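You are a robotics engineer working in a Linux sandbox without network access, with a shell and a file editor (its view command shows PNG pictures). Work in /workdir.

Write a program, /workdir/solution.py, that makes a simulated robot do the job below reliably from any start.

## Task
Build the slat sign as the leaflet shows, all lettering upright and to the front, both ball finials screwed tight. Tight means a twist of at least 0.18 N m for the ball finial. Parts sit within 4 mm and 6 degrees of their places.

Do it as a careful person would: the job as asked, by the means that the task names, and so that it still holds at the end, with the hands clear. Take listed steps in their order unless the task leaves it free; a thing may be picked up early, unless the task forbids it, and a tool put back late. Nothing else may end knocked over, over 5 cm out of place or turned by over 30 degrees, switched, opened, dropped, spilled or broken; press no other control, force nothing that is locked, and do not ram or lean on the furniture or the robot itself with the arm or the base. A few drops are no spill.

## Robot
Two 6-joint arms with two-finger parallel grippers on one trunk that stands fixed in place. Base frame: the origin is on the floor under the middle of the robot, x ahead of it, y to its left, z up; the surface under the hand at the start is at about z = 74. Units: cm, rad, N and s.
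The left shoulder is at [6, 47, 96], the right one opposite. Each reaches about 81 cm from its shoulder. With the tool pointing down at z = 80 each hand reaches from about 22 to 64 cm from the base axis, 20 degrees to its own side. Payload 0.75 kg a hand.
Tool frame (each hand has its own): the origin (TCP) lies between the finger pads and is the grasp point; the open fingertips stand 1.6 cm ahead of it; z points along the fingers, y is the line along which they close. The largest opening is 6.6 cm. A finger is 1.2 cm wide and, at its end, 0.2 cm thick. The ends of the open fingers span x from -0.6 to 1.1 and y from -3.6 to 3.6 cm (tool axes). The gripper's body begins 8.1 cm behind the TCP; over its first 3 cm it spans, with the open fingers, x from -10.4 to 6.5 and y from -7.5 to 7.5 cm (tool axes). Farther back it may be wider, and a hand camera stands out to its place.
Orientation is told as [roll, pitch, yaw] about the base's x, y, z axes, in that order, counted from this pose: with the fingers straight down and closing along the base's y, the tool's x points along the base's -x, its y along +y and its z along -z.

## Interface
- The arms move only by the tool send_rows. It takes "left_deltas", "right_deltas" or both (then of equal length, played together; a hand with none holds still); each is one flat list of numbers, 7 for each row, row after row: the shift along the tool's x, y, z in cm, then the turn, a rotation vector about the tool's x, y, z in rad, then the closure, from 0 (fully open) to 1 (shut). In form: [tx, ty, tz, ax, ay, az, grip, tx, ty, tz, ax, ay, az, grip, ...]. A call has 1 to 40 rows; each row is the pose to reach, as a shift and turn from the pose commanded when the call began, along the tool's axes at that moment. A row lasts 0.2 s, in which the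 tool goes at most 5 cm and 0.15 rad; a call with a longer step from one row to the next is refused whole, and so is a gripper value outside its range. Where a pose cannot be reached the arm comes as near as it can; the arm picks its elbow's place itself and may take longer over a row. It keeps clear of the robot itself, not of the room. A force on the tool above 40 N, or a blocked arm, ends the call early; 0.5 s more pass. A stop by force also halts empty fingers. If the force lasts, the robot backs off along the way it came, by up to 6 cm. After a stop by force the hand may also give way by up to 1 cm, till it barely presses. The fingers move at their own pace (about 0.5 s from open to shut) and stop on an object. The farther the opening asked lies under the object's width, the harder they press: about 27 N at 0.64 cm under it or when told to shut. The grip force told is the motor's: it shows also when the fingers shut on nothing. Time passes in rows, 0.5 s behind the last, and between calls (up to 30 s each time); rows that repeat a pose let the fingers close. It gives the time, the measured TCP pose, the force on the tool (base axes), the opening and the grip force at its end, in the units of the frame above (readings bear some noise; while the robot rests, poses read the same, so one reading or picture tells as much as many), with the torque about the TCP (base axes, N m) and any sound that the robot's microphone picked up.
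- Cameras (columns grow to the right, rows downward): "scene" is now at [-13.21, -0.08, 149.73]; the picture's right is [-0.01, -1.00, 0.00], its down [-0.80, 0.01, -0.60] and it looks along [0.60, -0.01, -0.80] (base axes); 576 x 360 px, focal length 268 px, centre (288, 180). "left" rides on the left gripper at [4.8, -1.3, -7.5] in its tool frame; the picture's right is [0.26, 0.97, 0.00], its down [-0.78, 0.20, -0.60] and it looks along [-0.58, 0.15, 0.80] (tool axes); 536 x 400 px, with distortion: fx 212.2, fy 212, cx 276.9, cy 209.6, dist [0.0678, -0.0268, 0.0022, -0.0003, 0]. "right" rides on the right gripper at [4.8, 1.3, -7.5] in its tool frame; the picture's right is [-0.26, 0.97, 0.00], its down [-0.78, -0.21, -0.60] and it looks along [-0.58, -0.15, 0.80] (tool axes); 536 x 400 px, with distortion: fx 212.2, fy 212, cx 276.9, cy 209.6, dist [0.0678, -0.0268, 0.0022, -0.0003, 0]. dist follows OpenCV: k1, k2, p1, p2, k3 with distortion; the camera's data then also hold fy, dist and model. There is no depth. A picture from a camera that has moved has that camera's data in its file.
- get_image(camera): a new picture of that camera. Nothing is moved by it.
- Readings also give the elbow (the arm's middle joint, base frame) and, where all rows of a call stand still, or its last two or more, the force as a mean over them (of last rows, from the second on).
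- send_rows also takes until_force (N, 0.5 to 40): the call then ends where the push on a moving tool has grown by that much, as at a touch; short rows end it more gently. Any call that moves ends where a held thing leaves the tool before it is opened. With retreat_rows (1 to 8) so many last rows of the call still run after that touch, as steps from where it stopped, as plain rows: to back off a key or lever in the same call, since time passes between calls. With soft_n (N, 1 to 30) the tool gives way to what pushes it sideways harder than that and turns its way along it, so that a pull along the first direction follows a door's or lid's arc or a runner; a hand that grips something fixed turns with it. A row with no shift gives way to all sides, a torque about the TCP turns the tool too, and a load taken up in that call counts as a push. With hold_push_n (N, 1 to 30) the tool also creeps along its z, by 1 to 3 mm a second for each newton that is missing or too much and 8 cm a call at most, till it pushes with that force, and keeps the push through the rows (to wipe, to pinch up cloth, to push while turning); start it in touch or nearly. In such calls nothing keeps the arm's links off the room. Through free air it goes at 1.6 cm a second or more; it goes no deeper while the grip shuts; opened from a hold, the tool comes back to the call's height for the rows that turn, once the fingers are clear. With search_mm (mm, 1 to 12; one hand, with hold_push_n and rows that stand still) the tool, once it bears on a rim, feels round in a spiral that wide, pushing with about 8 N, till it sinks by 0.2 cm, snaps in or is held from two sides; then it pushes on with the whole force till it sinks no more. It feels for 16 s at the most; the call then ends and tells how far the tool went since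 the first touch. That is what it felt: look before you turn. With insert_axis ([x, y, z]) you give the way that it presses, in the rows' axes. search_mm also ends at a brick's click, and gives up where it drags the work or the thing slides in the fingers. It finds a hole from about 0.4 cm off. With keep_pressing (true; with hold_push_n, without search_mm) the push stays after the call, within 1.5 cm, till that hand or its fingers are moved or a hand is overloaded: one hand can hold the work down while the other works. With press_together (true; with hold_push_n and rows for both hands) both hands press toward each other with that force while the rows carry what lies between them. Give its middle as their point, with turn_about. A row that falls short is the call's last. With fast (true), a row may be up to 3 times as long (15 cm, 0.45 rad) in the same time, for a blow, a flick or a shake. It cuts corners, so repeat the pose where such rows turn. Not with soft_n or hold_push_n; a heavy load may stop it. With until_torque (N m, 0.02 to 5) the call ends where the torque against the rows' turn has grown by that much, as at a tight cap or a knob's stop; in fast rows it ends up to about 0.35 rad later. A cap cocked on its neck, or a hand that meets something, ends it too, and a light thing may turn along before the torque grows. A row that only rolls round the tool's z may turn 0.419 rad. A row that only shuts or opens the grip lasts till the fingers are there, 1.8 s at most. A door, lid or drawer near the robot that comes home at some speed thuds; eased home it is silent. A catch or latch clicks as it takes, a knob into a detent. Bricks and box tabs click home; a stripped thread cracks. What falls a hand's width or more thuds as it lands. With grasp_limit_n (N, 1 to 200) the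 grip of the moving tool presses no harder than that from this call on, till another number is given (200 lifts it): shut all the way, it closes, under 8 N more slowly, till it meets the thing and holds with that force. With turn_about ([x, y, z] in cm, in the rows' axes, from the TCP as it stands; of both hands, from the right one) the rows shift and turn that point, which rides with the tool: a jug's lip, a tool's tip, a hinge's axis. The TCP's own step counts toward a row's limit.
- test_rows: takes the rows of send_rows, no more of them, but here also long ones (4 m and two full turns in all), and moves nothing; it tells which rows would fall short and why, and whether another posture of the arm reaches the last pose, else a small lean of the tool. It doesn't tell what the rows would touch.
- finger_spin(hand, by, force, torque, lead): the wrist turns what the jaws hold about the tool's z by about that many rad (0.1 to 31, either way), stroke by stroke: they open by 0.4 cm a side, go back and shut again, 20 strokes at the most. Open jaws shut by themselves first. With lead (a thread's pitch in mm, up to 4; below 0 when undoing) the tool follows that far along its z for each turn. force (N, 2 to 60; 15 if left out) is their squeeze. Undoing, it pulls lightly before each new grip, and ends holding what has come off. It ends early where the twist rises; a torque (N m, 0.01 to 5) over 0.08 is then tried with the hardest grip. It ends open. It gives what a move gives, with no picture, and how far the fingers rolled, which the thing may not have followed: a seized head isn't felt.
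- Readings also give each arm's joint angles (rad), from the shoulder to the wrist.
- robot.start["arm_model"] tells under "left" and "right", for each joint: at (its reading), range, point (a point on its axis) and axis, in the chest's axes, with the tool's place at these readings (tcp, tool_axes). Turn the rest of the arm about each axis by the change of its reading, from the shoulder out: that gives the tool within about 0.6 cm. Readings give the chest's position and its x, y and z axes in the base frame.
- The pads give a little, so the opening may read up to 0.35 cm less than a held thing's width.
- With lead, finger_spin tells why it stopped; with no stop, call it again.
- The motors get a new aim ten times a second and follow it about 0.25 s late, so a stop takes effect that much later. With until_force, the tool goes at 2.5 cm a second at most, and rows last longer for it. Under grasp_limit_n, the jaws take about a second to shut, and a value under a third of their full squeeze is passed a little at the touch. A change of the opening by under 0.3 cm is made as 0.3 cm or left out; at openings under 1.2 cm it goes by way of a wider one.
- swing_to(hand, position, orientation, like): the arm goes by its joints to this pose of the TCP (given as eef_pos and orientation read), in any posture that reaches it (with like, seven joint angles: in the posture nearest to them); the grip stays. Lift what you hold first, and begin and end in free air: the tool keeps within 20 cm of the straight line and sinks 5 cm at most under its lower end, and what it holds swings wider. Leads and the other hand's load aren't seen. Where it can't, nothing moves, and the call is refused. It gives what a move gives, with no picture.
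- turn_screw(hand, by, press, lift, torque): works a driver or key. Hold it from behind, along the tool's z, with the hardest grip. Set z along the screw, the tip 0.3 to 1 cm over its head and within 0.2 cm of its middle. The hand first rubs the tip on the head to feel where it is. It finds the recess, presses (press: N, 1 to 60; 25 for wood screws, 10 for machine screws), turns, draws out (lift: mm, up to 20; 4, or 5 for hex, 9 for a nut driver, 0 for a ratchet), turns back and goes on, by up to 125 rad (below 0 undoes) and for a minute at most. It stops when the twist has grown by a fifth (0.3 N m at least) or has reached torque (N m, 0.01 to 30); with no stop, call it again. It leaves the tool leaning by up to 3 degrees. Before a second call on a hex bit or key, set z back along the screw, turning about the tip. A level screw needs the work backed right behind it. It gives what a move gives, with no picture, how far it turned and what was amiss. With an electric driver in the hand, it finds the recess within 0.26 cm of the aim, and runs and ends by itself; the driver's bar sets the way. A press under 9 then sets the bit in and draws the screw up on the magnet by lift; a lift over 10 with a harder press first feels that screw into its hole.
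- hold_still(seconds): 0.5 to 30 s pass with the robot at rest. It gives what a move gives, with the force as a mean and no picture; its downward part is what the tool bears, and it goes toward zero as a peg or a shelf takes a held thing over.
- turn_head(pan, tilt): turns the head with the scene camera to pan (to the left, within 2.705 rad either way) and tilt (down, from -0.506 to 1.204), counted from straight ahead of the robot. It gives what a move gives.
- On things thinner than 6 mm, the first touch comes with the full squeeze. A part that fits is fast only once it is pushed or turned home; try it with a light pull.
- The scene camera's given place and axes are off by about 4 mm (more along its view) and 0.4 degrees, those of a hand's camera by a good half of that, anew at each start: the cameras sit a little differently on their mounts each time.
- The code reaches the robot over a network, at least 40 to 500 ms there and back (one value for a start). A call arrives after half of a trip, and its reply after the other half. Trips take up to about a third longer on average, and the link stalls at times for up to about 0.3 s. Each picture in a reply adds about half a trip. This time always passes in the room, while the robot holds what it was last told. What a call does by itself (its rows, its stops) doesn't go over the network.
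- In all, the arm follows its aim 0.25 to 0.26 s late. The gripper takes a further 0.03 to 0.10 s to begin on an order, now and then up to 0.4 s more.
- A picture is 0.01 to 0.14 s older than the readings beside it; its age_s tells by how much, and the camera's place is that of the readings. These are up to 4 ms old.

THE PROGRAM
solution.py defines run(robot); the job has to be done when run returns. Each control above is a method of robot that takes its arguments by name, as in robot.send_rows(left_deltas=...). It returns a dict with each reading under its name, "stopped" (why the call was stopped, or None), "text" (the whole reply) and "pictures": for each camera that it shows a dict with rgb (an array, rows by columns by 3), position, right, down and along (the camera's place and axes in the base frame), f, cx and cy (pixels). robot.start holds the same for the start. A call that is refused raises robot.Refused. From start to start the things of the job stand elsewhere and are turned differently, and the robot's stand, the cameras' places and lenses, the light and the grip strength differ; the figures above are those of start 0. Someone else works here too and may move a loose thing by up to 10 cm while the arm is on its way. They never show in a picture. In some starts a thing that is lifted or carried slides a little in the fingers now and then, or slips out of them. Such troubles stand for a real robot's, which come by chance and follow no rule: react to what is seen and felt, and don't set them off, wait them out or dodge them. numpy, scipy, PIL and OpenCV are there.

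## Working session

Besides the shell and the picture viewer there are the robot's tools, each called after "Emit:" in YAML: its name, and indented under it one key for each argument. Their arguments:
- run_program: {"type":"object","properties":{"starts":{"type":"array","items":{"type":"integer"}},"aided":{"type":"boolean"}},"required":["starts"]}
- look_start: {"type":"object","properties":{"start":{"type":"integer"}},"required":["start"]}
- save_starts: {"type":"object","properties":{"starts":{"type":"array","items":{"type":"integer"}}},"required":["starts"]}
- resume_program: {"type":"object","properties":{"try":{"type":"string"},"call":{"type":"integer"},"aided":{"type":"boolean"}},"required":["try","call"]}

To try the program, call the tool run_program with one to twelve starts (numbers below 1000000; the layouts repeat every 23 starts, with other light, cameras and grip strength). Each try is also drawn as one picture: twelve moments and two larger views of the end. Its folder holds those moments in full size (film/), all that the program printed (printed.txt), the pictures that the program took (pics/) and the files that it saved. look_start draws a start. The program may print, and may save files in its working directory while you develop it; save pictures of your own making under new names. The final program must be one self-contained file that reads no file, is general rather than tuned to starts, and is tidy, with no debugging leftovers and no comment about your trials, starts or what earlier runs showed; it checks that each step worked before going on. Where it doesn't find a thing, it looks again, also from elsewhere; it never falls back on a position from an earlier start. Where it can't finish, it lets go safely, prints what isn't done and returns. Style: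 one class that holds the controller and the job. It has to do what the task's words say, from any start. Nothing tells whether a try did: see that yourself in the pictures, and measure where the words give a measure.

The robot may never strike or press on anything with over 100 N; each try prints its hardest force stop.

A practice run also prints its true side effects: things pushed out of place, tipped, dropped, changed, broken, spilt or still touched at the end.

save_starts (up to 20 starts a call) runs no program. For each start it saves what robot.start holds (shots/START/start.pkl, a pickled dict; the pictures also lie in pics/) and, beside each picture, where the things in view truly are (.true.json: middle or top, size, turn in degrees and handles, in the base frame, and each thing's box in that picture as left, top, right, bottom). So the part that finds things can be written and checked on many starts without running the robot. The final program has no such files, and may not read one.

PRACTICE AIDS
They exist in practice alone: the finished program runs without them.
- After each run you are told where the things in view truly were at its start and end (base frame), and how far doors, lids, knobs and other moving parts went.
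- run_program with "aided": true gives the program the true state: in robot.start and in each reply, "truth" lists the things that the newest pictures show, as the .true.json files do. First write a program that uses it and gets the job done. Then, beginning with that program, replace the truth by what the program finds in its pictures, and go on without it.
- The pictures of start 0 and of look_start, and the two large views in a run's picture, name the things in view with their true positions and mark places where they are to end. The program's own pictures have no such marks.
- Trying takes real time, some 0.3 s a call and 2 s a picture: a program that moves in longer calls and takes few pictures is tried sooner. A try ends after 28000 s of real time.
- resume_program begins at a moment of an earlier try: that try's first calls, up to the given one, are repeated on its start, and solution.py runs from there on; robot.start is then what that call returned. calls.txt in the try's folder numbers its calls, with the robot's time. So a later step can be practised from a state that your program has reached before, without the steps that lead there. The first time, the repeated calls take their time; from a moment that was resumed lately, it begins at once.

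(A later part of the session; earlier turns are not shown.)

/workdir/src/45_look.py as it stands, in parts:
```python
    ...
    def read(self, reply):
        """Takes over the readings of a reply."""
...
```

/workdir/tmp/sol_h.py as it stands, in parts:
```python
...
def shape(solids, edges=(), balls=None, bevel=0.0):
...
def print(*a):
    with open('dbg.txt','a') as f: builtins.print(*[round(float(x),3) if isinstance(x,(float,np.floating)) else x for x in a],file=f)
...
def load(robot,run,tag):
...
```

Emit:
run_program:
  starts: [186,188,189,190,191,192,193,194,195,196,197,198]

```text
start 186: the program ran to its end; ended at 3594 s after 1842 calls; force stops 0; side effects: none; picture: runs/069_start186/film.png
truly, at the start (base frame, cm): sign foot middle [58.1, -3.7, 75.8], turned -160.0 degrees; grooved post middle [65.8, 17.5, 86.5], turned -70.0 degrees; grooved post middle [68.5, 10.0, 86.5], turned 110.0 degrees; spacer strip middle [35.4, -27.2, 75.6], turned -86.0 degrees; green slat middle [52.4, 16.7, 75.9], turned -99.0 degrees; spacer strip middle [39.3, -27.0, 75.6], turned -86.0 degrees; blue slat middle [40.5, 18.6, 75.9], turned -99.0 degrees; spacer strip middle [43.2, -26.7, 75.6], turned -86.0 degrees; white slat middle [56.3, 16.1, 75.9], turned -99.0 degrees; spacer strip middle [47.1, -26.5, 75.6], turned -86.0 degrees; yellow slat middle [44.5, 18.0, 75.9], turned -99.0 degrees; spacer strip middle [51.0, -26.2, 75.6], turned -86.0 degrees; red slat middle [48.4, 17.4, 75.9], turned -99.0 degrees; cross rail middle [29.0, -7.5, 74.7], turned -96.0 degrees; red star middle [65.1, -30.0, 77.3], turned -105.0 degrees; white star middle [63.2, -36.7, 77.3], turned -105.0 degrees
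truly, at the end (base frame, cm): sign foot middle [31.0, -1.1, 75.8], turned -96.0 degrees; grooved post middle [32.0, 7.8, 86.9], turned -97.0 degrees; grooved post middle [30.1, -10.0, 86.9], turned 83.0 degrees; spacer strip middle [31.0, -1.1, 89.0], turned 84.0 degrees; green slat middle [31.0, -1.1, 79.8], turned -96.0 degrees; spacer strip middle [31.1, -1.0, 78.0], turned -96.0 degrees; blue slat middle [31.1, -1.0, 83.5], turned -96.0 degrees; spacer strip middle [31.0, -1.1, 92.7], turned -96.0 degrees; white slat middle [31.1, -1.1, 87.2], turned -96.0 degrees; spacer strip middle [31.0, -1.0, 81.7], turned -96.0 degrees; yellow slat middle [31.1, -1.0, 90.9], turned -96.0 degrees; spacer strip middle [31.1, -1.1, 85.4], turned -96.0 degrees; red slat middle [31.0, -1.1, 94.6], turned -96.0 degrees; cross rail middle [31.1, -1.2, 97.1], turned 84.0 degrees; red star middle [31.7, 3.6, 99.2], turned -96.0 degrees; white star middle [31.1, -1.2, 99.2], turned -96.0 degrees
The sign is built.

start 188: the program ran to its end; ended at 3469 s after 1749 calls; force stops 0; side effects: none; picture: runs/069_start188/film.png
truly, at the start (base frame, cm): sign foot middle [57.6, -9.2, 75.8], turned 1.0 degrees; grooved post middle [65.1, 12.8, 86.5], turned -90.0 degrees; grooved post middle [65.1, 4.8, 86.5], turned 90.0 degrees; spacer strip middle [34.7, -23.5, 75.6], turned -106.0 degrees; green slat middle [52.6, 12.9, 75.9], turned -97.0 degrees; spacer strip middle [38.4, -24.6, 75.6], turned -106.0 degrees; blue slat middle [40.7, 14.3, 75.9], turned -97.0 degrees; spacer strip middle [42.1, -25.7, 75.6], turned -106.0 degrees; white slat middle [56.6, 12.4, 75.9], turned -97.0 degrees; spacer strip middle [45.9, -26.8, 75.6], turned -106.0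 degrees; yellow slat middle [44.7, 13.8, 75.9], turned -97.0 degrees; spacer strip middle [49.6, -27.9, 75.6], turned -106.0 degrees; red slat middle [48.6, 13.3, 75.9], turned -97.0 degrees; cross rail middle [32.0, 18.5, 74.7], turned -77.0 degrees; red star middle [58.3, -25.4, 77.3], turned -106.0 degrees; white star middle [56.4, -32.1, 77.3], turned -106.0 degrees
truly, at the end (base frame, cm): sign foot middle [29.8, -0.6, 75.8], turned -87.0 degrees; grooved post middle [29.4, 8.2, 86.9], turned -88.0 degrees; grooved post middle [30.4, -9.5, 86.9], turned 92.0 degrees; spacer strip middle [29.9, -0.6, 89.0], turned 93.0 degrees; green slat middle [29.9, -0.6, 79.8], turned -87.0 degrees; spacer strip middle [29.9, -0.7, 85.3], turned 93.0 degrees; blue slat middle [29.9, -0.7, 83.5], turned -87.0 degrees; spacer strip middle [29.9, -0.6, 78.0], turned 93.0 degrees; white slat middle [29.9, -0.6, 87.2], turned -87.0 degrees; spacer strip middle [29.9, -0.6, 92.7], turned 93.0 degrees; yellow slat middle [29.9, -0.6, 90.9], turned -87.0 degrees; spacer strip middle [29.8, -0.6, 81.7], turned -87.0 degrees; red slat middle [29.9, -0.6, 94.6], turned -87.0 degrees; cross rail middle [29.9, -0.8, 97.1], turned 94.0 degrees; red star middle [29.7, 4.0, 99.2], turned -86.0 degrees; white star middle [29.9, -0.8, 99.2], turned -87.0 degrees
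The sign is built.

start 189: the program ran to its end; ended at 3200 s after 1553 calls; force stops 0; side effects: none; picture: runs/069_start189/film.png
truly, at the start (base frame, cm): sign foot middle [57.4, 3.1, 75.8], turned -116.0 degrees; grooved post middle [76.0, 30.0, 86.5], turned -111.0 degrees; grooved post middle [73.2, 22.5, 86.5], turned 69.0 degrees; spacer strip middle [42.2, -17.0, 75.6], turned -118.0 degrees; green slat middle [48.2, 26.7, 75.9], turned -80.0 degrees; spacer strip middle [45.7, -18.8, 75.6], turned -118.0 degrees; blue slat middle [36.4, 24.6, 75.9], turned -80.0 degrees; spacer strip middle [49.1, -20.6, 75.6], turned -118.0 degrees; white slat middle [52.2, 27.4, 75.9], turned -80.0 degrees; spacer strip middle [52.6, -22.5, 75.6], turned -118.0 degrees; yellow slat middle [40.3, 25.3, 75.9], turned -80.0 degrees; spacer strip middle [56.1, -24.3, 75.6], turned -118.0 degrees; red slat middle [44.3, 26.0, 75.9], turned -80.0 degrees; cross rail middle [30.7, -4.0, 74.7], turned 89.0 degrees; red star middle [64.1, -21.7, 77.3], turned -89.0 degrees; white star middle [64.2, -28.7, 77.3], turned -89.0 degrees
truly, at the end (base frame, cm): sign foot middle [32.9, 0.9, 75.8], turned -89.0 degrees; grooved post middle [32.8, 9.8, 86.9], turned -90.0 degrees; grooved post middle [33.0, -8.1, 86.9], turned 90.0 degrees; spacer strip middle [32.9, 0.9, 89.0], turned 91.0 degrees; green slat middle [32.9, 0.9, 79.8], turned -89.0 degrees; spacer strip middle [32.9, 0.8, 85.4], turned 91.0 degrees; blue slat middle [32.9, 0.9, 83.5], turned -89.0 degrees; spacer strip middle [32.9, 0.9, 78.0], turned 91.0 degrees; white slat middle [32.9, 0.9, 87.2], turned -89.0 degrees; spacer strip middle [32.9, 0.9, 81.7], turned -89.0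 degrees; yellow slat middle [32.9, 0.9, 90.9], turned -89.0 degrees; spacer strip middle [32.9, 0.9, 92.7], turned -89.0 degrees; red slat middle [32.9, 1.0, 94.6], turned -89.0 degrees; cross rail middle [32.9, 0.9, 97.1], turned 91.0 degrees; red star middle [32.9, 5.7, 99.2], turned -89.0 degrees; white star middle [32.9, 0.9, 99.2], turned -89.0 degrees
The sign is built.

start 190: the program ran to its end; ended at 3156 s after 1690 calls; force stops 0; side effects: none; picture: runs/069_start190/film.png
truly, at the start (base frame, cm): sign foot middle [63.4, -12.2, 75.8], turned 85.0 degrees; grooved post middle [66.0, 15.9, 86.5], turned -74.0 degrees; grooved post middle [68.1, 8.2, 86.5], turned 106.0 degrees; spacer strip middle [40.7, -38.9, 75.6], turned -97.0 degrees; green slat middle [48.1, 12.2, 75.9], turned -91.0 degrees; spacer strip middle [44.6, -39.3, 75.6], turned -97.0 degrees; blue slat middle [36.1, 12.3, 75.9], turned -91.0 degrees; spacer strip middle [48.5, -39.8, 75.6], turned -97.0 degrees; white slat middle [52.1, 12.1, 75.9], turned -91.0 degrees; spacer strip middle [52.4, -40.2, 75.6], turned -97.0 degrees; yellow slat middle [40.1, 12.3, 75.9], turned -91.0 degrees; spacer strip middle [56.2, -40.7, 75.6], turned -97.0 degrees; red slat middle [44.1, 12.2, 75.9], turned -91.0 degrees; cross rail middle [43.7, -22.5, 74.7], turned -14.0 degrees; red star middle [64.1, -38.8, 77.3], turned -91.0 degrees; white star middle [64.0, -45.8, 77.3], turned -91.0 degrees
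truly, at the end (base frame, cm): sign foot middle [27.0, -0.9, 75.8], turned -85.0 degrees; grooved post middle [26.2, 8.0, 86.9], turned -85.0 degrees; grooved post middle [27.9, -9.8, 86.9], turned 95.0 degrees; spacer strip middle [27.1, -0.8, 92.7], turned 96.0 degrees; green slat middle [27.1, -0.8, 79.8], turned -84.0 degrees; spacer strip middle [27.1, -0.9, 85.4], turned 96.0 degrees; blue slat middle [27.1, -0.8, 83.5], turned -84.0 degrees; spacer strip middle [27.0, -1.0, 81.7], turned 96.0 degrees; white slat middle [27.1, -0.8, 87.2], turned -84.0 degrees; spacer strip middle [27.1, -0.9, 89.0], turned 96.0 degrees; yellow slat middle [27.0, -0.8, 90.9], turned -84.0 degrees; spacer strip middle [27.1, -0.9, 78.0], turned -84.0 degrees; red slat middle [27.0, -0.8, 94.6], turned -84.0 degrees; cross rail middle [27.2, -0.9, 97.1], turned 96.0 degrees; red star middle [26.7, 3.8, 99.2], turned -85.0 degrees; white star middle [27.1, -0.9, 99.2], turned -84.0 degrees
The sign is built.

start 191: the program ran to its end; ended at 3367 s after 1731 calls; force stops 0; side effects: none; picture: runs/069_start191/film.png
truly, at the start (base frame, cm): sign foot middle [56.8, -12.2, 75.8], turned -38.0 degrees; grooved post middle [66.4, 18.6, 86.5], turned -58.0 degrees; grooved post middle [70.7, 11.9, 86.5], turned 122.0 degrees; spacer strip middle [40.4, -38.0, 75.6], turned -79.0 degrees; green slat middle [53.3, 9.0, 75.9], turned -93.0 degrees; spacer strip middle [44.2, -37.3, 75.6], turned -79.0 degrees; blue slat middle [41.3, 9.8, 75.9], turned -93.0 degrees; spacer strip middle [48.0, -36.5, 75.6], turned -79.0 degrees; white slat middle [57.3, 8.8, 75.9], turned -93.0 degrees; spacer strip middle [51.9, -35.8, 75.6], turned -79.0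 degrees; yellow slat middle [45.3, 9.5, 75.9], turned -93.0 degrees; spacer strip middle [55.7, -35.1, 75.6], turned -79.0 degrees; red slat middle [49.3, 9.3, 75.9], turned -93.0 degrees; cross rail middle [28.2, -12.8, 74.7], turned -54.0 degrees; red star middle [63.3, -35.9, 77.3], turned -91.0 degrees; white star middle [63.1, -42.8, 77.3], turned -91.0 degrees
truly, at the end (base frame, cm): sign foot middle [28.4, -1.3, 75.8], turned -86.0 degrees; grooved post middle [27.8, 7.6, 86.9], turned -86.0 degrees; grooved post middle [29.1, -10.3, 86.9], turned 94.0 degrees; spacer strip middle [28.5, -1.2, 92.7], turned 94.0 degrees; green slat middle [28.4, -1.3, 79.8], turned -86.0 degrees; spacer strip middle [28.5, -1.3, 85.4], turned 94.0 degrees; blue slat middle [28.5, -1.3, 83.5], turned -86.0 degrees; spacer strip middle [28.5, -1.2, 89.0], turned -86.0 degrees; white slat middle [28.5, -1.3, 87.2], turned -86.0 degrees; spacer strip middle [28.5, -1.3, 81.7], turned 94.0 degrees; yellow slat middle [28.5, -1.2, 90.9], turned -86.0 degrees; spacer strip middle [28.5, -1.3, 78.0], turned 95.0 degrees; red slat middle [28.5, -1.2, 94.6], turned -86.0 degrees; cross rail middle [28.5, -1.3, 97.1], turned 94.0 degrees; red star middle [28.2, 3.5, 99.2], turned -87.0 degrees; white star middle [28.6, -1.3, 99.2], turned -86.0 degrees
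The sign is built.

start 192: the program ran to its end; ended at 3704 s after 1692 calls; force stops 0; side effects: none; picture: runs/069_start192/film.png
truly, at the start (base frame, cm): sign foot middle [59.5, -10.4, 75.8], turned -104.0 degrees; grooved post middle [66.6, 16.0, 86.5], turned -87.0 degrees; grooved post middle [67.0, 8.0, 86.5], turned 93.0 degrees; spacer strip middle [36.4, -34.0, 75.6], turned -95.0 degrees; green slat middle [52.5, 12.4, 75.9], turned -90.0 degrees; spacer strip middle [40.3, -34.4, 75.6], turned -95.0 degrees; blue slat middle [40.5, 12.5, 75.9], turned -90.0 degrees; spacer strip middle [44.2, -34.7, 75.6], turned -95.0 degrees; white slat middle [56.5, 12.4, 75.9], turned -90.0 degrees; spacer strip middle [48.0, -35.1, 75.6], turned -95.0 degrees; yellow slat middle [44.5, 12.4, 75.9], turned -90.0 degrees; spacer strip middle [51.9, -35.4, 75.6], turned -95.0 degrees; red slat middle [48.5, 12.4, 75.9], turned -90.0 degrees; cross rail middle [23.4, 9.7, 74.7], turned -89.0 degrees; red star middle [60.5, -40.4, 77.3], turned -108.0 degrees; white star middle [58.4, -47.0, 77.3], turned -108.0 degrees
truly, at the end (base frame, cm): sign foot middle [31.2, -0.6, 75.8], turned -94.0 degrees; grooved post middle [31.9, 8.3, 86.9], turned -96.0 degrees; grooved post middle [30.5, -9.5, 86.9], turned 85.0 degrees; spacer strip middle [31.2, -0.5, 92.7], turned 86.0 degrees; green slat middle [31.2, -0.6, 79.8], turned -94.0 degrees; spacer strip middle [31.2, -0.5, 81.7], turned 86.0 degrees; blue slat middle [31.2, -0.6, 83.5], turned -95.0 degrees; spacer strip middle [31.2, -0.6, 89.0], turned -94.0 degrees; white slat middle [31.2, -0.6, 87.2], turned -94.0 degrees; spacer strip middle [31.2, -0.5, 78.0], turned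 85.0 degrees; yellow slat middle [31.2, -0.6, 90.9], turned -94.0 degrees; spacer strip middle [31.2, -0.6, 85.4], turned -94.0 degrees; red slat middle [31.2, -0.5, 94.6], turned -94.0 degrees; cross rail middle [31.3, -0.6, 97.1], turned -94.0 degrees; red star middle [31.6, 4.2, 99.2], turned -94.0 degrees; white star middle [31.2, -0.6, 99.2], turned -95.0 degrees
The sign is built.

start 193: the program ran to its end; ended at 3805 s after 1794 calls; force stops 0; side effects: none; picture: runs/069_start193/film.png
truly, at the start (base frame, cm): sign foot middle [58.4, -6.9, 75.8], turned -83.0 degrees; grooved post middle [75.7, 20.9, 86.5], turned -114.0 degrees; grooved post middle [72.4, 13.6, 86.5], turned 66.0 degrees; spacer strip middle [35.6, -32.1, 75.6], turned -85.0 degrees; green slat middle [57.8, 16.1, 75.9], turned -104.0 degrees; spacer strip middle [39.5, -31.8, 75.6], turned -85.0 degrees; blue slat middle [46.2, 19.0, 75.9], turned -104.0 degrees; spacer strip middle [43.4, -31.5, 75.6], turned -85.0 degrees; white slat middle [61.7, 15.1, 75.9], turned -104.0 degrees; spacer strip middle [47.3, -31.1, 75.6], turned -85.0 degrees; yellow slat middle [50.1, 18.1, 75.9], turned -104.0 degrees; spacer strip middle [51.2, -30.8, 75.6], turned -85.0 degrees; red slat middle [54.0, 17.1, 75.9], turned -104.0 degrees; cross rail middle [47.5, -5.3, 74.7], turned -88.0 degrees; red star middle [60.5, -33.4, 77.3], turned -103.0 degrees; white star middle [59.0, -40.2, 77.3], turned -103.0 degrees
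truly, at the end (base frame, cm): sign foot middle [32.4, -0.9, 75.8], turned -92.0 degrees; grooved post middle [32.8, 8.0, 86.9], turned -94.0 degrees; grooved post middle [32.1, -9.8, 86.9], turned 86.0 degrees; spacer strip middle [32.5, -0.8, 81.7], turned -92.0 degrees; green slat middle [32.4, -0.9, 79.8], turned -92.0 degrees; spacer strip middle [32.5, -0.9, 78.0], turned 88.0 degrees; blue slat middle [32.4, -0.8, 83.5], turned -92.0 degrees; spacer strip middle [32.5, -0.8, 85.3], turned 88.0 degrees; white slat middle [32.4, -0.9, 87.2], turned -92.0 degrees; spacer strip middle [32.4, -0.9, 92.7], turned -92.0 degrees; yellow slat middle [32.4, -0.9, 90.9], turned -92.0 degrees; spacer strip middle [32.4, -0.8, 89.0], turned -92.0 degrees; red slat middle [32.4, -0.9, 94.6], turned -92.0 degrees; cross rail middle [32.5, -1.0, 97.1], turned -92.0 degrees; red star middle [32.7, 3.8, 99.2], turned -92.0 degrees; white star middle [32.5, -1.0, 99.2], turned -92.0 degrees
The sign is built.

start 194: the program ran to its end; ended at 3344 s after 1707 calls; force stops 0; side effects: none; picture: runs/069_start194/film.png
truly, at the start (base frame, cm): sign foot middle [56.6, -5.0, 75.8], turned -94.0 degrees; grooved post middle [68.4, 22.1, 86.5], turned -78.0 degrees; grooved post middle [70.1, 14.3, 86.5], turned 102.0 degrees; spacer strip middle [43.0, -36.5, 75.6], turned -71.0 degrees; green slat middle [51.8, 17.0, 75.9], turned -85.0 degrees; spacer strip middle [46.7, -35.2, 75.6], turned -71.0 degrees; blue slat middle [39.8, 15.9, 75.9], turned -85.0 degrees; spacer strip middle [50.4, -33.9, 75.6], turned -71.0 degrees; white slat middle [55.8, 17.3, 75.9], turned -85.0 degrees; spacer strip middle [54.1, -32.7, 75.6], turned -71.0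 degrees; yellow slat middle [43.8, 16.3, 75.9], turned -85.0 degrees; spacer strip middle [57.8, -31.4, 75.6], turned -71.0 degrees; red slat middle [47.8, 16.6, 75.9], turned -85.0 degrees; cross rail middle [29.8, -9.6, 74.7], turned -81.0 degrees; red star middle [64.5, -31.1, 77.3], turned -90.0 degrees; white star middle [64.6, -38.1, 77.3], turned -90.0 degrees
truly, at the end (base frame, cm): sign foot middle [30.6, 0.3, 75.8], turned -92.0 degrees; grooved post middle [30.9, 9.2, 86.9], turned -93.0 degrees; grooved post middle [30.3, -8.6, 86.9], turned 87.0 degrees; spacer strip middle [30.6, 0.4, 92.7], turned 88.0 degrees; green slat middle [30.6, 0.4, 79.8], turned -92.0 degrees; spacer strip middle [30.6, 0.4, 81.7], turned 88.0 degrees; blue slat middle [30.6, 0.3, 83.5], turned -92.0 degrees; spacer strip middle [30.6, 0.3, 78.0], turned 88.0 degrees; white slat middle [30.6, 0.3, 87.2], turned -92.0 degrees; spacer strip middle [30.6, 0.3, 89.0], turned -92.0 degrees; yellow slat middle [30.6, 0.4, 90.9], turned -92.0 degrees; spacer strip middle [30.6, 0.4, 85.3], turned -92.0 degrees; red slat middle [30.6, 0.4, 94.6], turned -92.0 degrees; cross rail middle [30.7, 0.4, 97.1], turned -92.0 degrees; red star middle [30.9, 5.2, 99.2], turned -93.0 degrees; white star middle [30.7, 0.4, 99.2], turned -92.0 degrees
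The sign is built.

start 195: the program ran to its end; ended at 3133 s after 1625 calls; force stops 0; side effects: none; picture: runs/069_start195/film.png
truly, at the start (base frame, cm): sign foot middle [59.4, -12.1, 75.8], turned -85.0 degrees; grooved post middle [65.8, 18.7, 86.5], turned -67.0 degrees; grooved post middle [68.9, 11.3, 86.5], turned 113.0 degrees; spacer strip middle [40.8, -36.0, 75.6], turned -86.0 degrees; green slat middle [50.5, 12.3, 75.9], turned -77.0 degrees; spacer strip middle [44.7, -35.8, 75.6], turned -86.0 degrees; blue slat middle [38.8, 9.7, 75.9], turned -77.0 degrees; spacer strip middle [48.5, -35.5, 75.6], turned -86.0 degrees; white slat middle [54.4, 13.1, 75.9], turned -77.0 degrees; spacer strip middle [52.4, -35.3, 75.6], turned -86.0 degrees; yellow slat middle [42.7, 10.5, 75.9], turned -77.0 degrees; spacer strip middle [56.3, -35.0, 75.6], turned -86.0 degrees; red slat middle [46.6, 11.4, 75.9], turned -77.0 degrees; cross rail middle [26.6, 8.1, 74.7], turned 108.0 degrees; red star middle [63.6, -36.3, 77.3], turned -84.0 degrees; white star middle [64.4, -43.2, 77.3], turned -84.0 degrees
truly, at the end (base frame, cm): sign foot middle [29.1, -1.6, 75.8], turned -92.0 degrees; grooved post middle [29.4, 7.3, 86.9], turned -93.0 degrees; grooved post middle [28.9, -10.6, 86.9], turned 88.0 degrees; spacer strip middle [29.1, -1.6, 78.0], turned 89.0 degrees; green slat middle [29.2, -1.7, 79.8], turned -91.0 degrees; spacer strip middle [29.1, -1.6, 89.0], turned 89.0 degrees; blue slat middle [29.1, -1.6, 83.5], turned -92.0 degrees; spacer strip middle [29.1, -1.7, 81.7], turned -91.0 degrees; white slat middle [29.1, -1.6, 87.2], turned -91.0 degrees; spacer strip middle [29.2, -1.6, 92.7], turned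 89.0 degrees; yellow slat middle [29.2, -1.6, 90.9], turned -91.0 degrees; spacer strip middle [29.1, -1.7, 85.4], turned -92.0 degrees; red slat middle [29.2, -1.6, 94.6], turned -91.0 degrees; cross rail middle [29.2, -1.6, 97.1], turned -92.0 degrees; red star middle [29.4, 3.1, 99.2], turned -92.0 degrees; white star middle [29.3, -1.7, 99.2], turned -91.0 degrees
The sign is built.

start 196: the program ran to its end; ended at 2824 s after 1547 calls; force stops 0; side effects: none; picture: runs/069_start196/film.png
truly, at the start (base frame, cm): sign foot middle [59.4, 4.2, 75.8], turned -81.0 degrees; grooved post middle [72.0, 29.0, 86.5], turned -124.0 degrees; grooved post middle [67.6, 22.4, 86.5], turned 56.0 degrees; spacer strip middle [35.7, -19.3, 75.6], turned -103.0 degrees; green slat middle [51.8, 27.4, 75.9], turned -83.0 degrees; spacer strip middle [39.5, -20.2, 75.6], turned -103.0 degrees; blue slat middle [39.9, 25.9, 75.9], turned -83.0 degrees; spacer strip middle [43.3, -21.0, 75.6], turned -103.0 degrees; white slat middle [55.7, 27.9, 75.9], turned -83.0 degrees; spacer strip middle [47.2, -21.9, 75.6], turned -103.0 degrees; yellow slat middle [43.8, 26.4, 75.9], turned -83.0 degrees; spacer strip middle [51.0, -22.7, 75.6], turned -103.0 degrees; red slat middle [47.8, 26.9, 75.9], turned -83.0 degrees; cross rail middle [47.8, 1.6, 74.7], turned -92.0 degrees; red star middle [58.7, -27.1, 77.3], turned -102.0 degrees; white star middle [57.2, -33.9, 77.3], turned -102.0 degrees
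truly, at the end (base frame, cm): sign foot middle [31.9, 1.2, 75.8], turned -89.0 degrees; grooved post middle [31.8, 10.2, 86.9], turned -89.0 degrees; grooved post middle [32.0, -7.7, 86.9], turned 91.0 degrees; spacer strip middle [31.9, 1.3, 89.0], turned -89.0 degrees; green slat middle [32.0, 1.3, 79.8], turned -89.0 degrees; spacer strip middle [31.9, 1.3, 92.7], turned 90.0 degrees; blue slat middle [32.0, 1.3, 83.5], turned -89.0 degrees; spacer strip middle [31.9, 1.2, 85.4], turned 90.0 degrees; white slat middle [31.9, 1.3, 87.2], turned -90.0 degrees; spacer strip middle [31.9, 1.2, 81.7], turned 90.0 degrees; yellow slat middle [31.9, 1.3, 90.9], turned -90.0 degrees; spacer strip middle [31.9, 1.3, 78.0], turned 91.0 degrees; red slat middle [31.9, 1.3, 94.6], turned -90.0 degrees; cross rail middle [32.0, 1.2, 97.1], turned -89.0 degrees; red star middle [31.9, 6.1, 99.2], turned -89.0 degrees; white star middle [31.9, 1.2, 99.2], turned -89.0 degrees
The sign is built.

start 197: the program ran to its end; ended at 2872 s after 1543 calls; force stops 0; side effects: none; picture: runs/069_start197/film.png
truly, at the start (base frame, cm): sign foot middle [26.1, 3.8, 75.8], turned -104.0 degrees; grooved post middle [70.2, 18.6, 86.5], turned -113.0 degrees; grooved post middle [67.0, 11.3, 86.5], turned 67.0 degrees; spacer strip middle [42.5, -28.6, 75.6], turned -108.0 degrees; green slat middle [51.0, 12.8, 75.9], turned -86.0 degrees; spacer strip middle [46.2, -29.8, 75.6], turned -108.0 degrees; blue slat middle [39.0, 12.0, 75.9], turned -86.0 degrees; spacer strip middle [49.9, -31.0, 75.6], turned -108.0 degrees; white slat middle [55.0, 13.1, 75.9], turned -86.0 degrees; spacer strip middle [53.7, -32.2, 75.6], turned -108.0 degrees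; yellow slat middle [43.0, 12.2, 75.9], turned -86.0 degrees; spacer strip middle [57.4, -33.4, 75.6], turned -108.0 degrees; red slat middle [47.0, 12.5, 75.9], turned -86.0 degrees; cross rail middle [55.5, -10.2, 74.7], turned 89.0 degrees; red star middle [64.0, -28.9, 77.3], turned -89.0 degrees; white star middle [64.1, -35.9, 77.3], turned -89.0 degrees
truly, at the end (base frame, cm): sign foot middle [27.8, 1.2, 75.8], turned -93.0 degrees; grooved post middle [28.3, 10.1, 86.9], turned -94.0 degrees; grooved post middle [27.4, -7.8, 86.9], turned 86.0 degrees; spacer strip middle [27.8, 1.2, 89.0], turned 87.0 degrees; green slat middle [27.9, 1.1, 79.8], turned -93.0 degrees; spacer strip middle [27.9, 1.2, 81.7], turned 87.0 degrees; blue slat middle [27.8, 1.2, 83.5], turned -93.0 degrees; spacer strip middle [27.8, 1.1, 85.4], turned 87.0 degrees; white slat middle [27.8, 1.2, 87.2], turned -93.0 degrees; spacer strip middle [27.8, 1.2, 92.7], turned -93.0 degrees; yellow slat middle [27.8, 1.2, 90.9], turned -93.0 degrees; spacer strip middle [27.8, 1.1, 78.0], turned 87.0 degrees; red slat middle [27.8, 1.2, 94.6], turned -93.0 degrees; cross rail middle [27.8, 1.2, 97.1], turned 88.0 degrees; red star middle [28.0, 6.0, 99.2], turned -92.0 degrees; white star middle [27.8, 1.2, 99.2], turned -93.0 degrees
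The sign is built.

start 198: the program ran to its end; ended at 3227 s after 1708 calls; force stops 0; side effects: none; picture: runs/069_start198/film.png
truly, at the start (base frame, cm): sign foot middle [54.0, 2.1, 75.8], turned -100.0 degrees; grooved post middle [66.4, 26.4, 86.5], turned -54.0 degrees; grooved post middle [71.1, 20.0, 86.5], turned 126.0 degrees; spacer strip middle [41.7, -21.6, 75.6], turned -89.0 degrees; green slat middle [53.1, 27.5, 75.9], turned -86.0 degrees; spacer strip middle [45.6, -21.5, 75.6], turned -89.0 degrees; blue slat middle [41.1, 26.7, 75.9], turned -86.0 degrees; spacer strip middle [49.5, -21.4, 75.6], turned -89.0 degrees; white slat middle [57.1, 27.8, 75.9], turned -86.0 degrees; spacer strip middle [53.4, -21.3, 75.6], turned -89.0 degrees; yellow slat middle [45.1, 27.0, 75.9], turned -86.0 degrees; spacer strip middle [57.3, -21.2, 75.6], turned -89.0 degrees; red slat middle [49.1, 27.3, 75.9], turned -86.0 degrees; cross rail middle [26.4, 0.3, 74.7], turned -84.0 degrees; red star middle [63.5, -24.9, 77.3], turned -91.0 degrees; white star middle [63.4, -31.8, 77.3], turned -91.0 degrees
truly, at the end (base frame, cm): sign foot middle [32.3, 0.1, 75.8], turned -88.0 degrees; grooved post middle [32.1, 8.9, 86.9], turned -89.0 degrees; grooved post middle [32.7, -8.8, 86.9], turned 91.0 degrees; spacer strip middle [32.4, 0.0, 78.0], turned -88.0 degrees; green slat middle [32.4, 0.0, 79.8], turned -88.0 degrees; spacer strip middle [32.3, 0.1, 89.0], turned -88.0 degrees; blue slat middle [32.4, 0.1, 83.5], turned -88.0 degrees; spacer strip middle [32.3, 0.0, 81.7], turned -88.0 degrees; white slat middle [32.4, 0.1, 87.2], turned -88.0 degrees; spacer strip middle [32.4, 0.0, 85.3], turned -88.0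 degrees; yellow slat middle [32.3, 0.1, 90.9], turned -88.0 degrees; spacer strip middle [32.3, 0.1, 92.7], turned -88.0 degrees; red slat middle [32.3, 0.1, 94.6], turned -88.0 degrees; cross rail middle [32.4, 0.1, 97.1], turned -88.0 degrees; red star middle [32.3, 4.9, 99.2], turned -88.0 degrees; white star middle [32.4, 0.1, 99.2], turned -87.0 degrees
The sign is built.
```

```bash
cd /workdir; cp solution.py old/solution_069.py; ls runs/069_start186 runs/069_start186/film; ls runs/069_start186/pics | tail -4; tail -5 runs/069_start186/calls.txt; python -c "
from PIL import Image
print(Image.open('runs/069_start186/film.png').size)"
```

```text
runs/069_start186:
calls.txt
film
film.png
pics
printed.txt
solution.py

runs/069_start186/film:
00_0s.png
01_89s.png
02_154s.png
03_318s.png
04_616s.png
05_963s.png
06_1187s.png
07_1629s.png
08_2222s.png
09_2876s.png
10_3190s.png
11_3594s.png
996_right.json
996_right.png
998_left.json
998_left.png
1838 3590.4 s swing_to
1839 3591.3 s swing_to
1840 3592.2 s swing_to
1841 3593.1 s swing_to
1842 3594.0 s swing_to
(1280, 1000)
```

View /workdir/runs/069_start186/film.png

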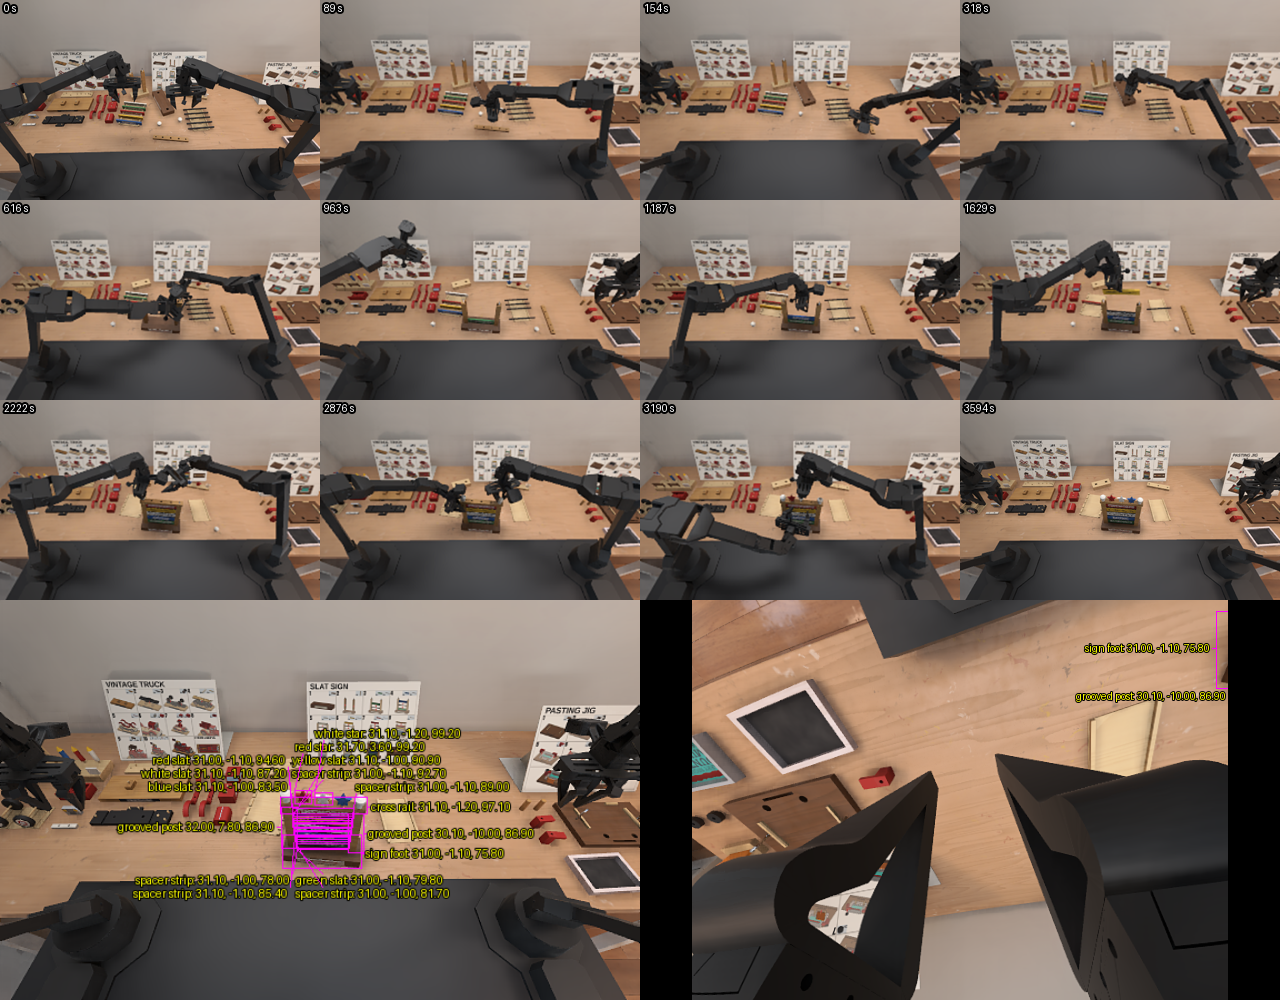

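```bash
cd /workdir && python - <<'E'
import cv2,glob,numpy as np,os,json
A=[];B=[]
for d in sorted(glob.glob('runs/069_*')):
    im=cv2.imread(sorted(glob.glob(d+'/film/11_*'))[0]); h,w=im.shape[:2]
    c=im[int(h*.44):int(h*.74),int(w*.39):int(w*.61)]
    c=cv2.resize(c,(400,340),interpolation=cv2.INTER_CUBIC); cv2.putText(c,d[-3:],(3,18),0,.6,(0,255,255),2); A.append(c)
    f=max(glob.glob(d+'/pics/*.png'),key=lambda f:int(os.path.basename(f).split('_')[0]))
    c=cv2.imread(f); cv2.putText(c,d[-3:],(3,18),0,.6,(0,255,255),2); B.append(cv2.resize(c,(456,340),interpolation=cv2.INTER_AREA))
t=lambda L:np.vstack([np.hstack(L[i:i+4]) for i in range(0,12,4)])
cv2.imwrite('tmp/ends_scene.png',t(A)); cv2.imwrite('tmp/ends_hand.png',t(B))
E
```

```text
(no output)
```

View /workdir/tmp/ends_scene.png

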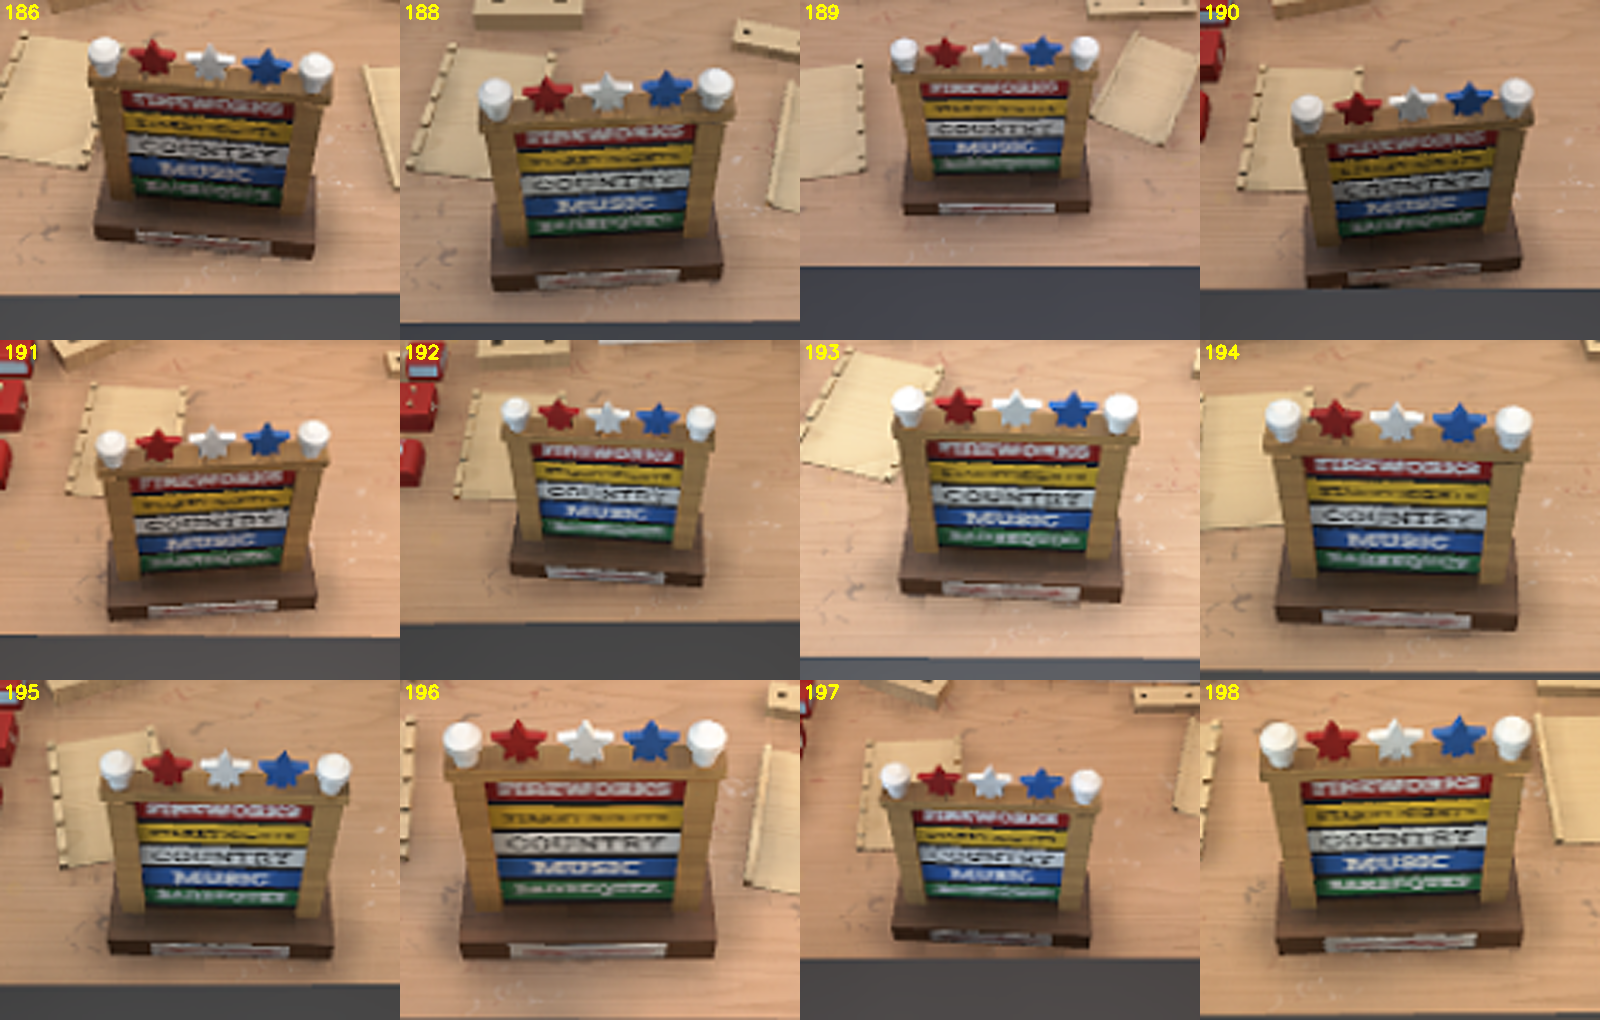

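View /workdir/tmp/ends_hand.png

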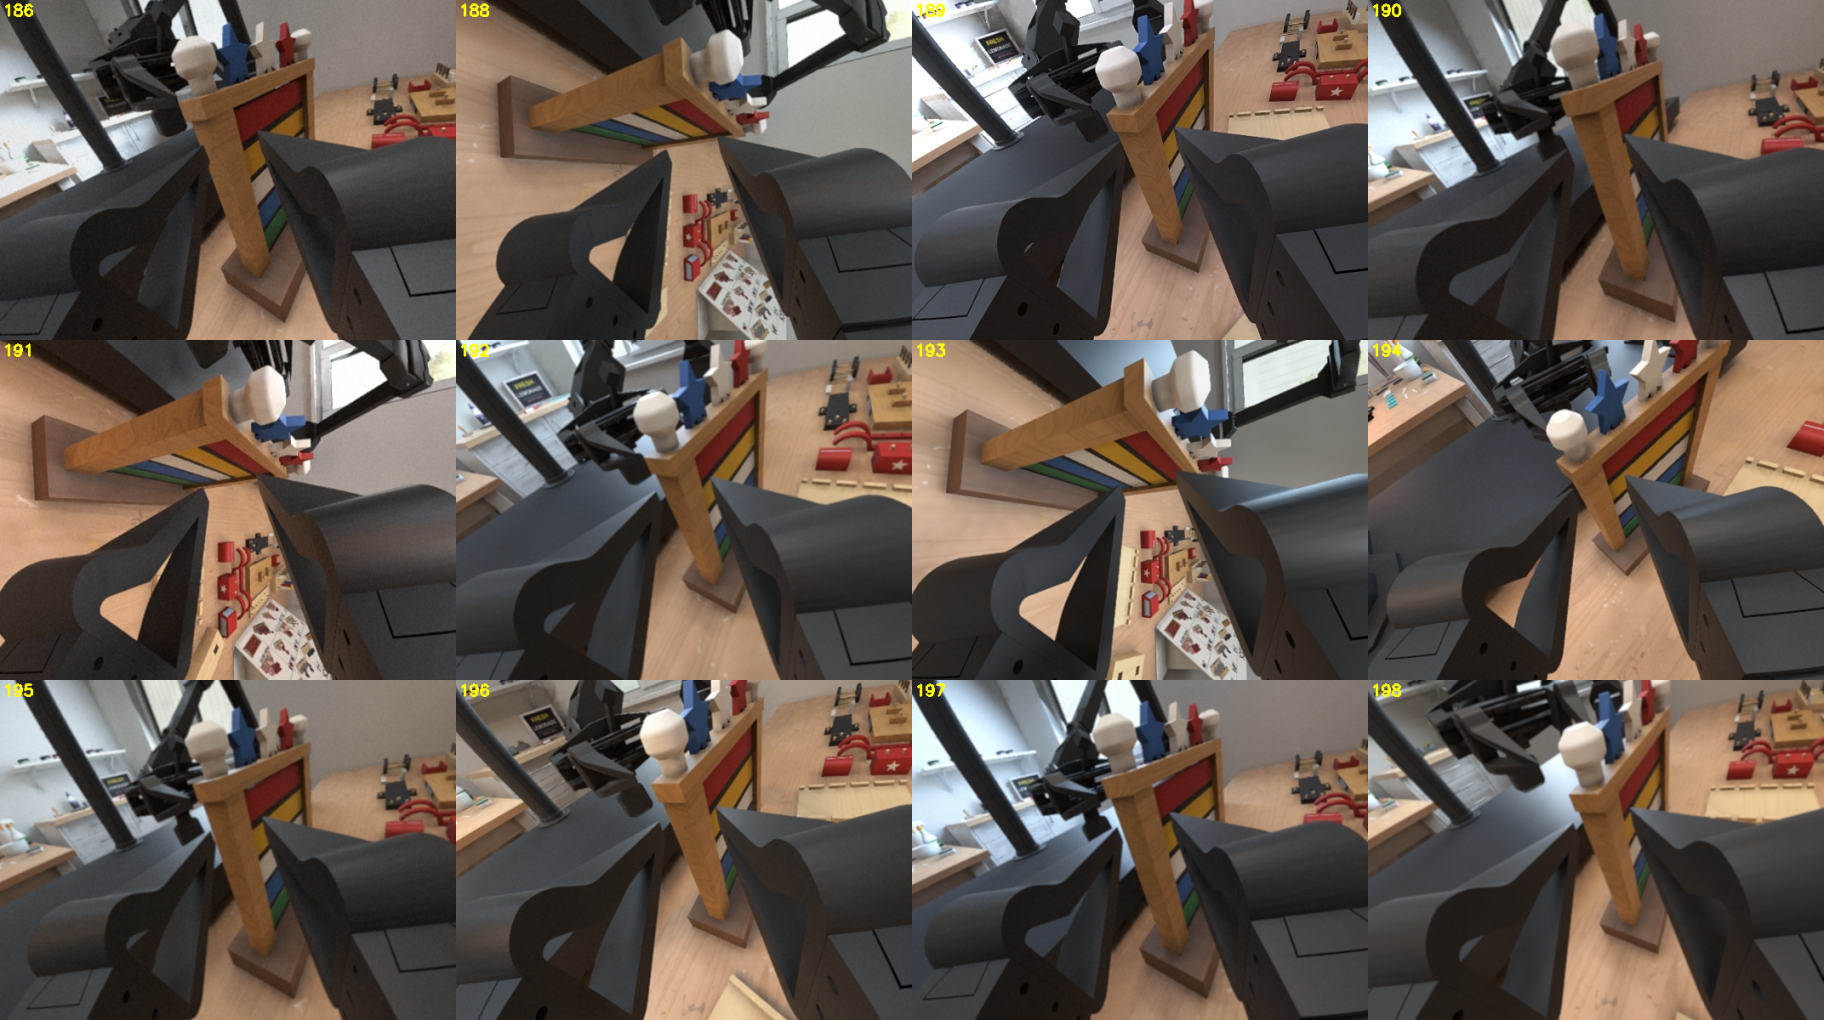

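```bash
cd /workdir && cat runs/069_start186/pics/998_left.json; echo; ls runs/064_start172/pics | head -3; grep -n "def send_rows" -A24 src/50_move.py; python - <<'E'
import glob,json,os,re,numpy as np
def seq(d):
    out=[]
    for f in glob.glob(d+'/pics/*.json'):
        n,c=os.path.basename(f)[:-5].split('_'); out.append((int(n),c,json.load(open(f))))
    return sorted(out,key=lambda x:x[0])
for d in sorted(glob.glob('runs/064_*'))[:12]:
    if '170' in d: continue
    S={n:(c,j) for n,c,j in seq(d)}
    for m in re.finditer(r'# (\d+) sought (.*?) \[',open(d+'/dbg.txt').read()):
        n=int(m[1])
        if n in S: print(d[-3:],n,m[2],S[n][0],np.round(S[n][1]['position'],0),np.round(S[n][1]['along'],2))
E
```

```text
{"position": [15.93, -1.64, 111.07], "right": [0.0585, -0.9708, 0.2325], "down": [-0.8337, -0.1757, -0.5237], "along": [0.5492, -0.1632, -0.8196], "f": 212.2, "cx": 276.9, "cy": 209.6, "fy": 212.0, "dist": [0.0678, -0.0268, 0.0022, -0.0003, 0], "model": "radial", "age_s": 0.025}
000_left.json
000_left.png
000_right.json
77:    def send_rows(self, arm, steps):
78-        """Sends shifts and turns of the tool; tells whether the arm went all the way."""
79-        rows = np.c_[steps, np.full(len(steps), arm.closure)]
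80-        self.read(self.robot.send_rows(**{arm.name + "_deltas": rows.ravel().tolist()}))
81-        stopped, short = self.reply["stopped"], "out of reach" in self.reply["text"]
82-        arm.aim = chain(arm.side, arm.q)[6] if stopped else arm.aim @ untwist(steps[-1])
83-        if short:
84-            self.anchor(arm, self.aims(arm, arm.q, 0))
85-        if arm.held and arm.width < arm.hold.width / 2:
86-            self.lose(arm)
87-        self.stops += bool(stopped)
88-        require(not stopped or self.stops < 2, "a hand keeps meeting something")
89-        return not (stopped or short)
90-
91-    def send(self, arm, aims):
92-        """Commands these poses, seen from the shoulder; tells whether nothing stopped the arm."""
93-        require(leeway(joints_for(arm.side, aims)).min() > min(leeway(arm.q), 0) - 0.07,
94-                "a move is out of reach")
95-        rows = [arm.aim]
96-        for aim in aims:
97-            step = length(twist(inv(rows[-1]) @ aim).reshape(2, 3)) / (4.5, 0.14)
98-            rows += list(between(rows[-1], aim, np.linspace(0, 1, int(step.max()) + 2)[1:]))
99-        for batch in np.array_split(rows[1:], len(rows) // 40 + 1):
100-            if not self.send_rows(arm, twist(inv(arm.aim) @ batch)):
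101-                return False
166 118 foot left [30. 44. 88.] [ 0.24 -0.56 -0.8 ]
171 149 foot right [ 41. -14.  87.] [ 0.53 -0.07 -0.85]
```

```bash
cd /workdir && python - <<'E'
import glob,re,os
def clusters(d):
    L=[l.split() for l in open(d+'/calls.txt') if l[0].isdigit()]
    s=[int(l[0]) for l in L if l[3]=='swing_to']; out=[]
    for n in s:
        if out and n-out[-1][-1]<=3: out[-1].append(n)
        else: out.append([n])
    return [(c[0],len(c)) for c in out]
for d in sorted(glob.glob('runs/064_*'))[:6]:
    print(d[-3:],clusters(d),re.findall(r'# (\d+) TROUBLE',open(d+'/dbg.txt').read()))
for d in sorted(glob.glob('runs/069_*')):
    print(d[-3:],clusters(d),len(glob.glob(d+'/pics/*.png')),max(int(os.path.basename(f).split('_')[0]) for f in glob.glob(d+'/pics/*.png')))
E
head -12 runs/069_start186/calls.txt; ls runs/069_start186/pics | grep png | sort -n | head -8
```

```text
163 [(1, 2), (84, 3), (1874, 6)] ['81']
164 [(1, 2), (1895, 6)] []
165 [(1, 2), (82, 3), (1587, 6)] ['79']
166 [(1, 2), (109, 3), (1653, 6)] ['108']
167 [(1, 2), (1197, 3), (1773, 6)] ['1196']
168 [(1, 2), (106, 3), (1637, 6)] ['105']
186 [(1, 2), (83, 3), (1836, 6)] 333 1909
188 [(1, 2), (162, 3), (1743, 6)] 301 1812
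189 [(1, 2), (107, 3), (1547, 6)] 276 1617
190 [(1, 2), (45, 3), (1024, 1), (1684, 6)] 295 1752
191 [(1, 2), (1725, 6)] 300 1796
192 [(1, 2), (1686, 6)] 301 1759
193 [(1, 2), (1788, 6)] 325 1862
194 [(1, 2), (154, 3), (1701, 6)] 304 1772
195 [(1, 2), (1619, 6)] 293 1688
196 [(1, 2), (1541, 6)] 276 1610
197 [(1, 2), (1537, 6)] 282 1607
198 [(1, 2), (1702, 6)] 323 1773
1 2.7 s swing_to
2 5.1 s swing_to
3 6.5 s turn_head
4 7.7 s hold_still
5 7.9 s get_image
6 20.7 s send_rows
7 21.9 s hold_still
8 22.1 s get_image
9 28.1 s send_rows
10 29.3 s hold_still
11 29.5 s get_image
12 34.8 s send_rows
000_left.png
000_right.png
000_scene.png
006_scene.png
010_left.png
014_left.png
018_left.png
024_right.png
```

```bash
cd /workdir && python - <<'E'
import glob,os,cv2,numpy as np
rows=[]
for s,n in ((186,83),(188,162),(189,107),(190,45),(194,154)):
    d=f'runs/069_start{s}'
    G=[int(l.split()[0]) for l in open(d+'/calls.txt') if 'get_image' in l]
    P=sorted((f for f in glob.glob(d+'/pics/*.png') if not os.path.basename(f).startswith('000')),key=lambda f:int(os.path.basename(f).split('_')[0]))
    assert len(G)==len(P)
    k=sum(g<n for g in G); r=[]
    for i in (0,k-3,k-2,k-1,k):
        im=cv2.imread(P[i])
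        if i==0: im=im[90:290,150:420]
        im=cv2.resize(im,(360,270)); cv2.putText(im,f'{s} call {G[i]}',(3,16),0,.55,(0,255,255),2); r.append(im)
    rows.append(np.hstack(r))
cv2.imwrite('tmp/m.png',np.vstack(rows))
E
```

```text
(no output)
```

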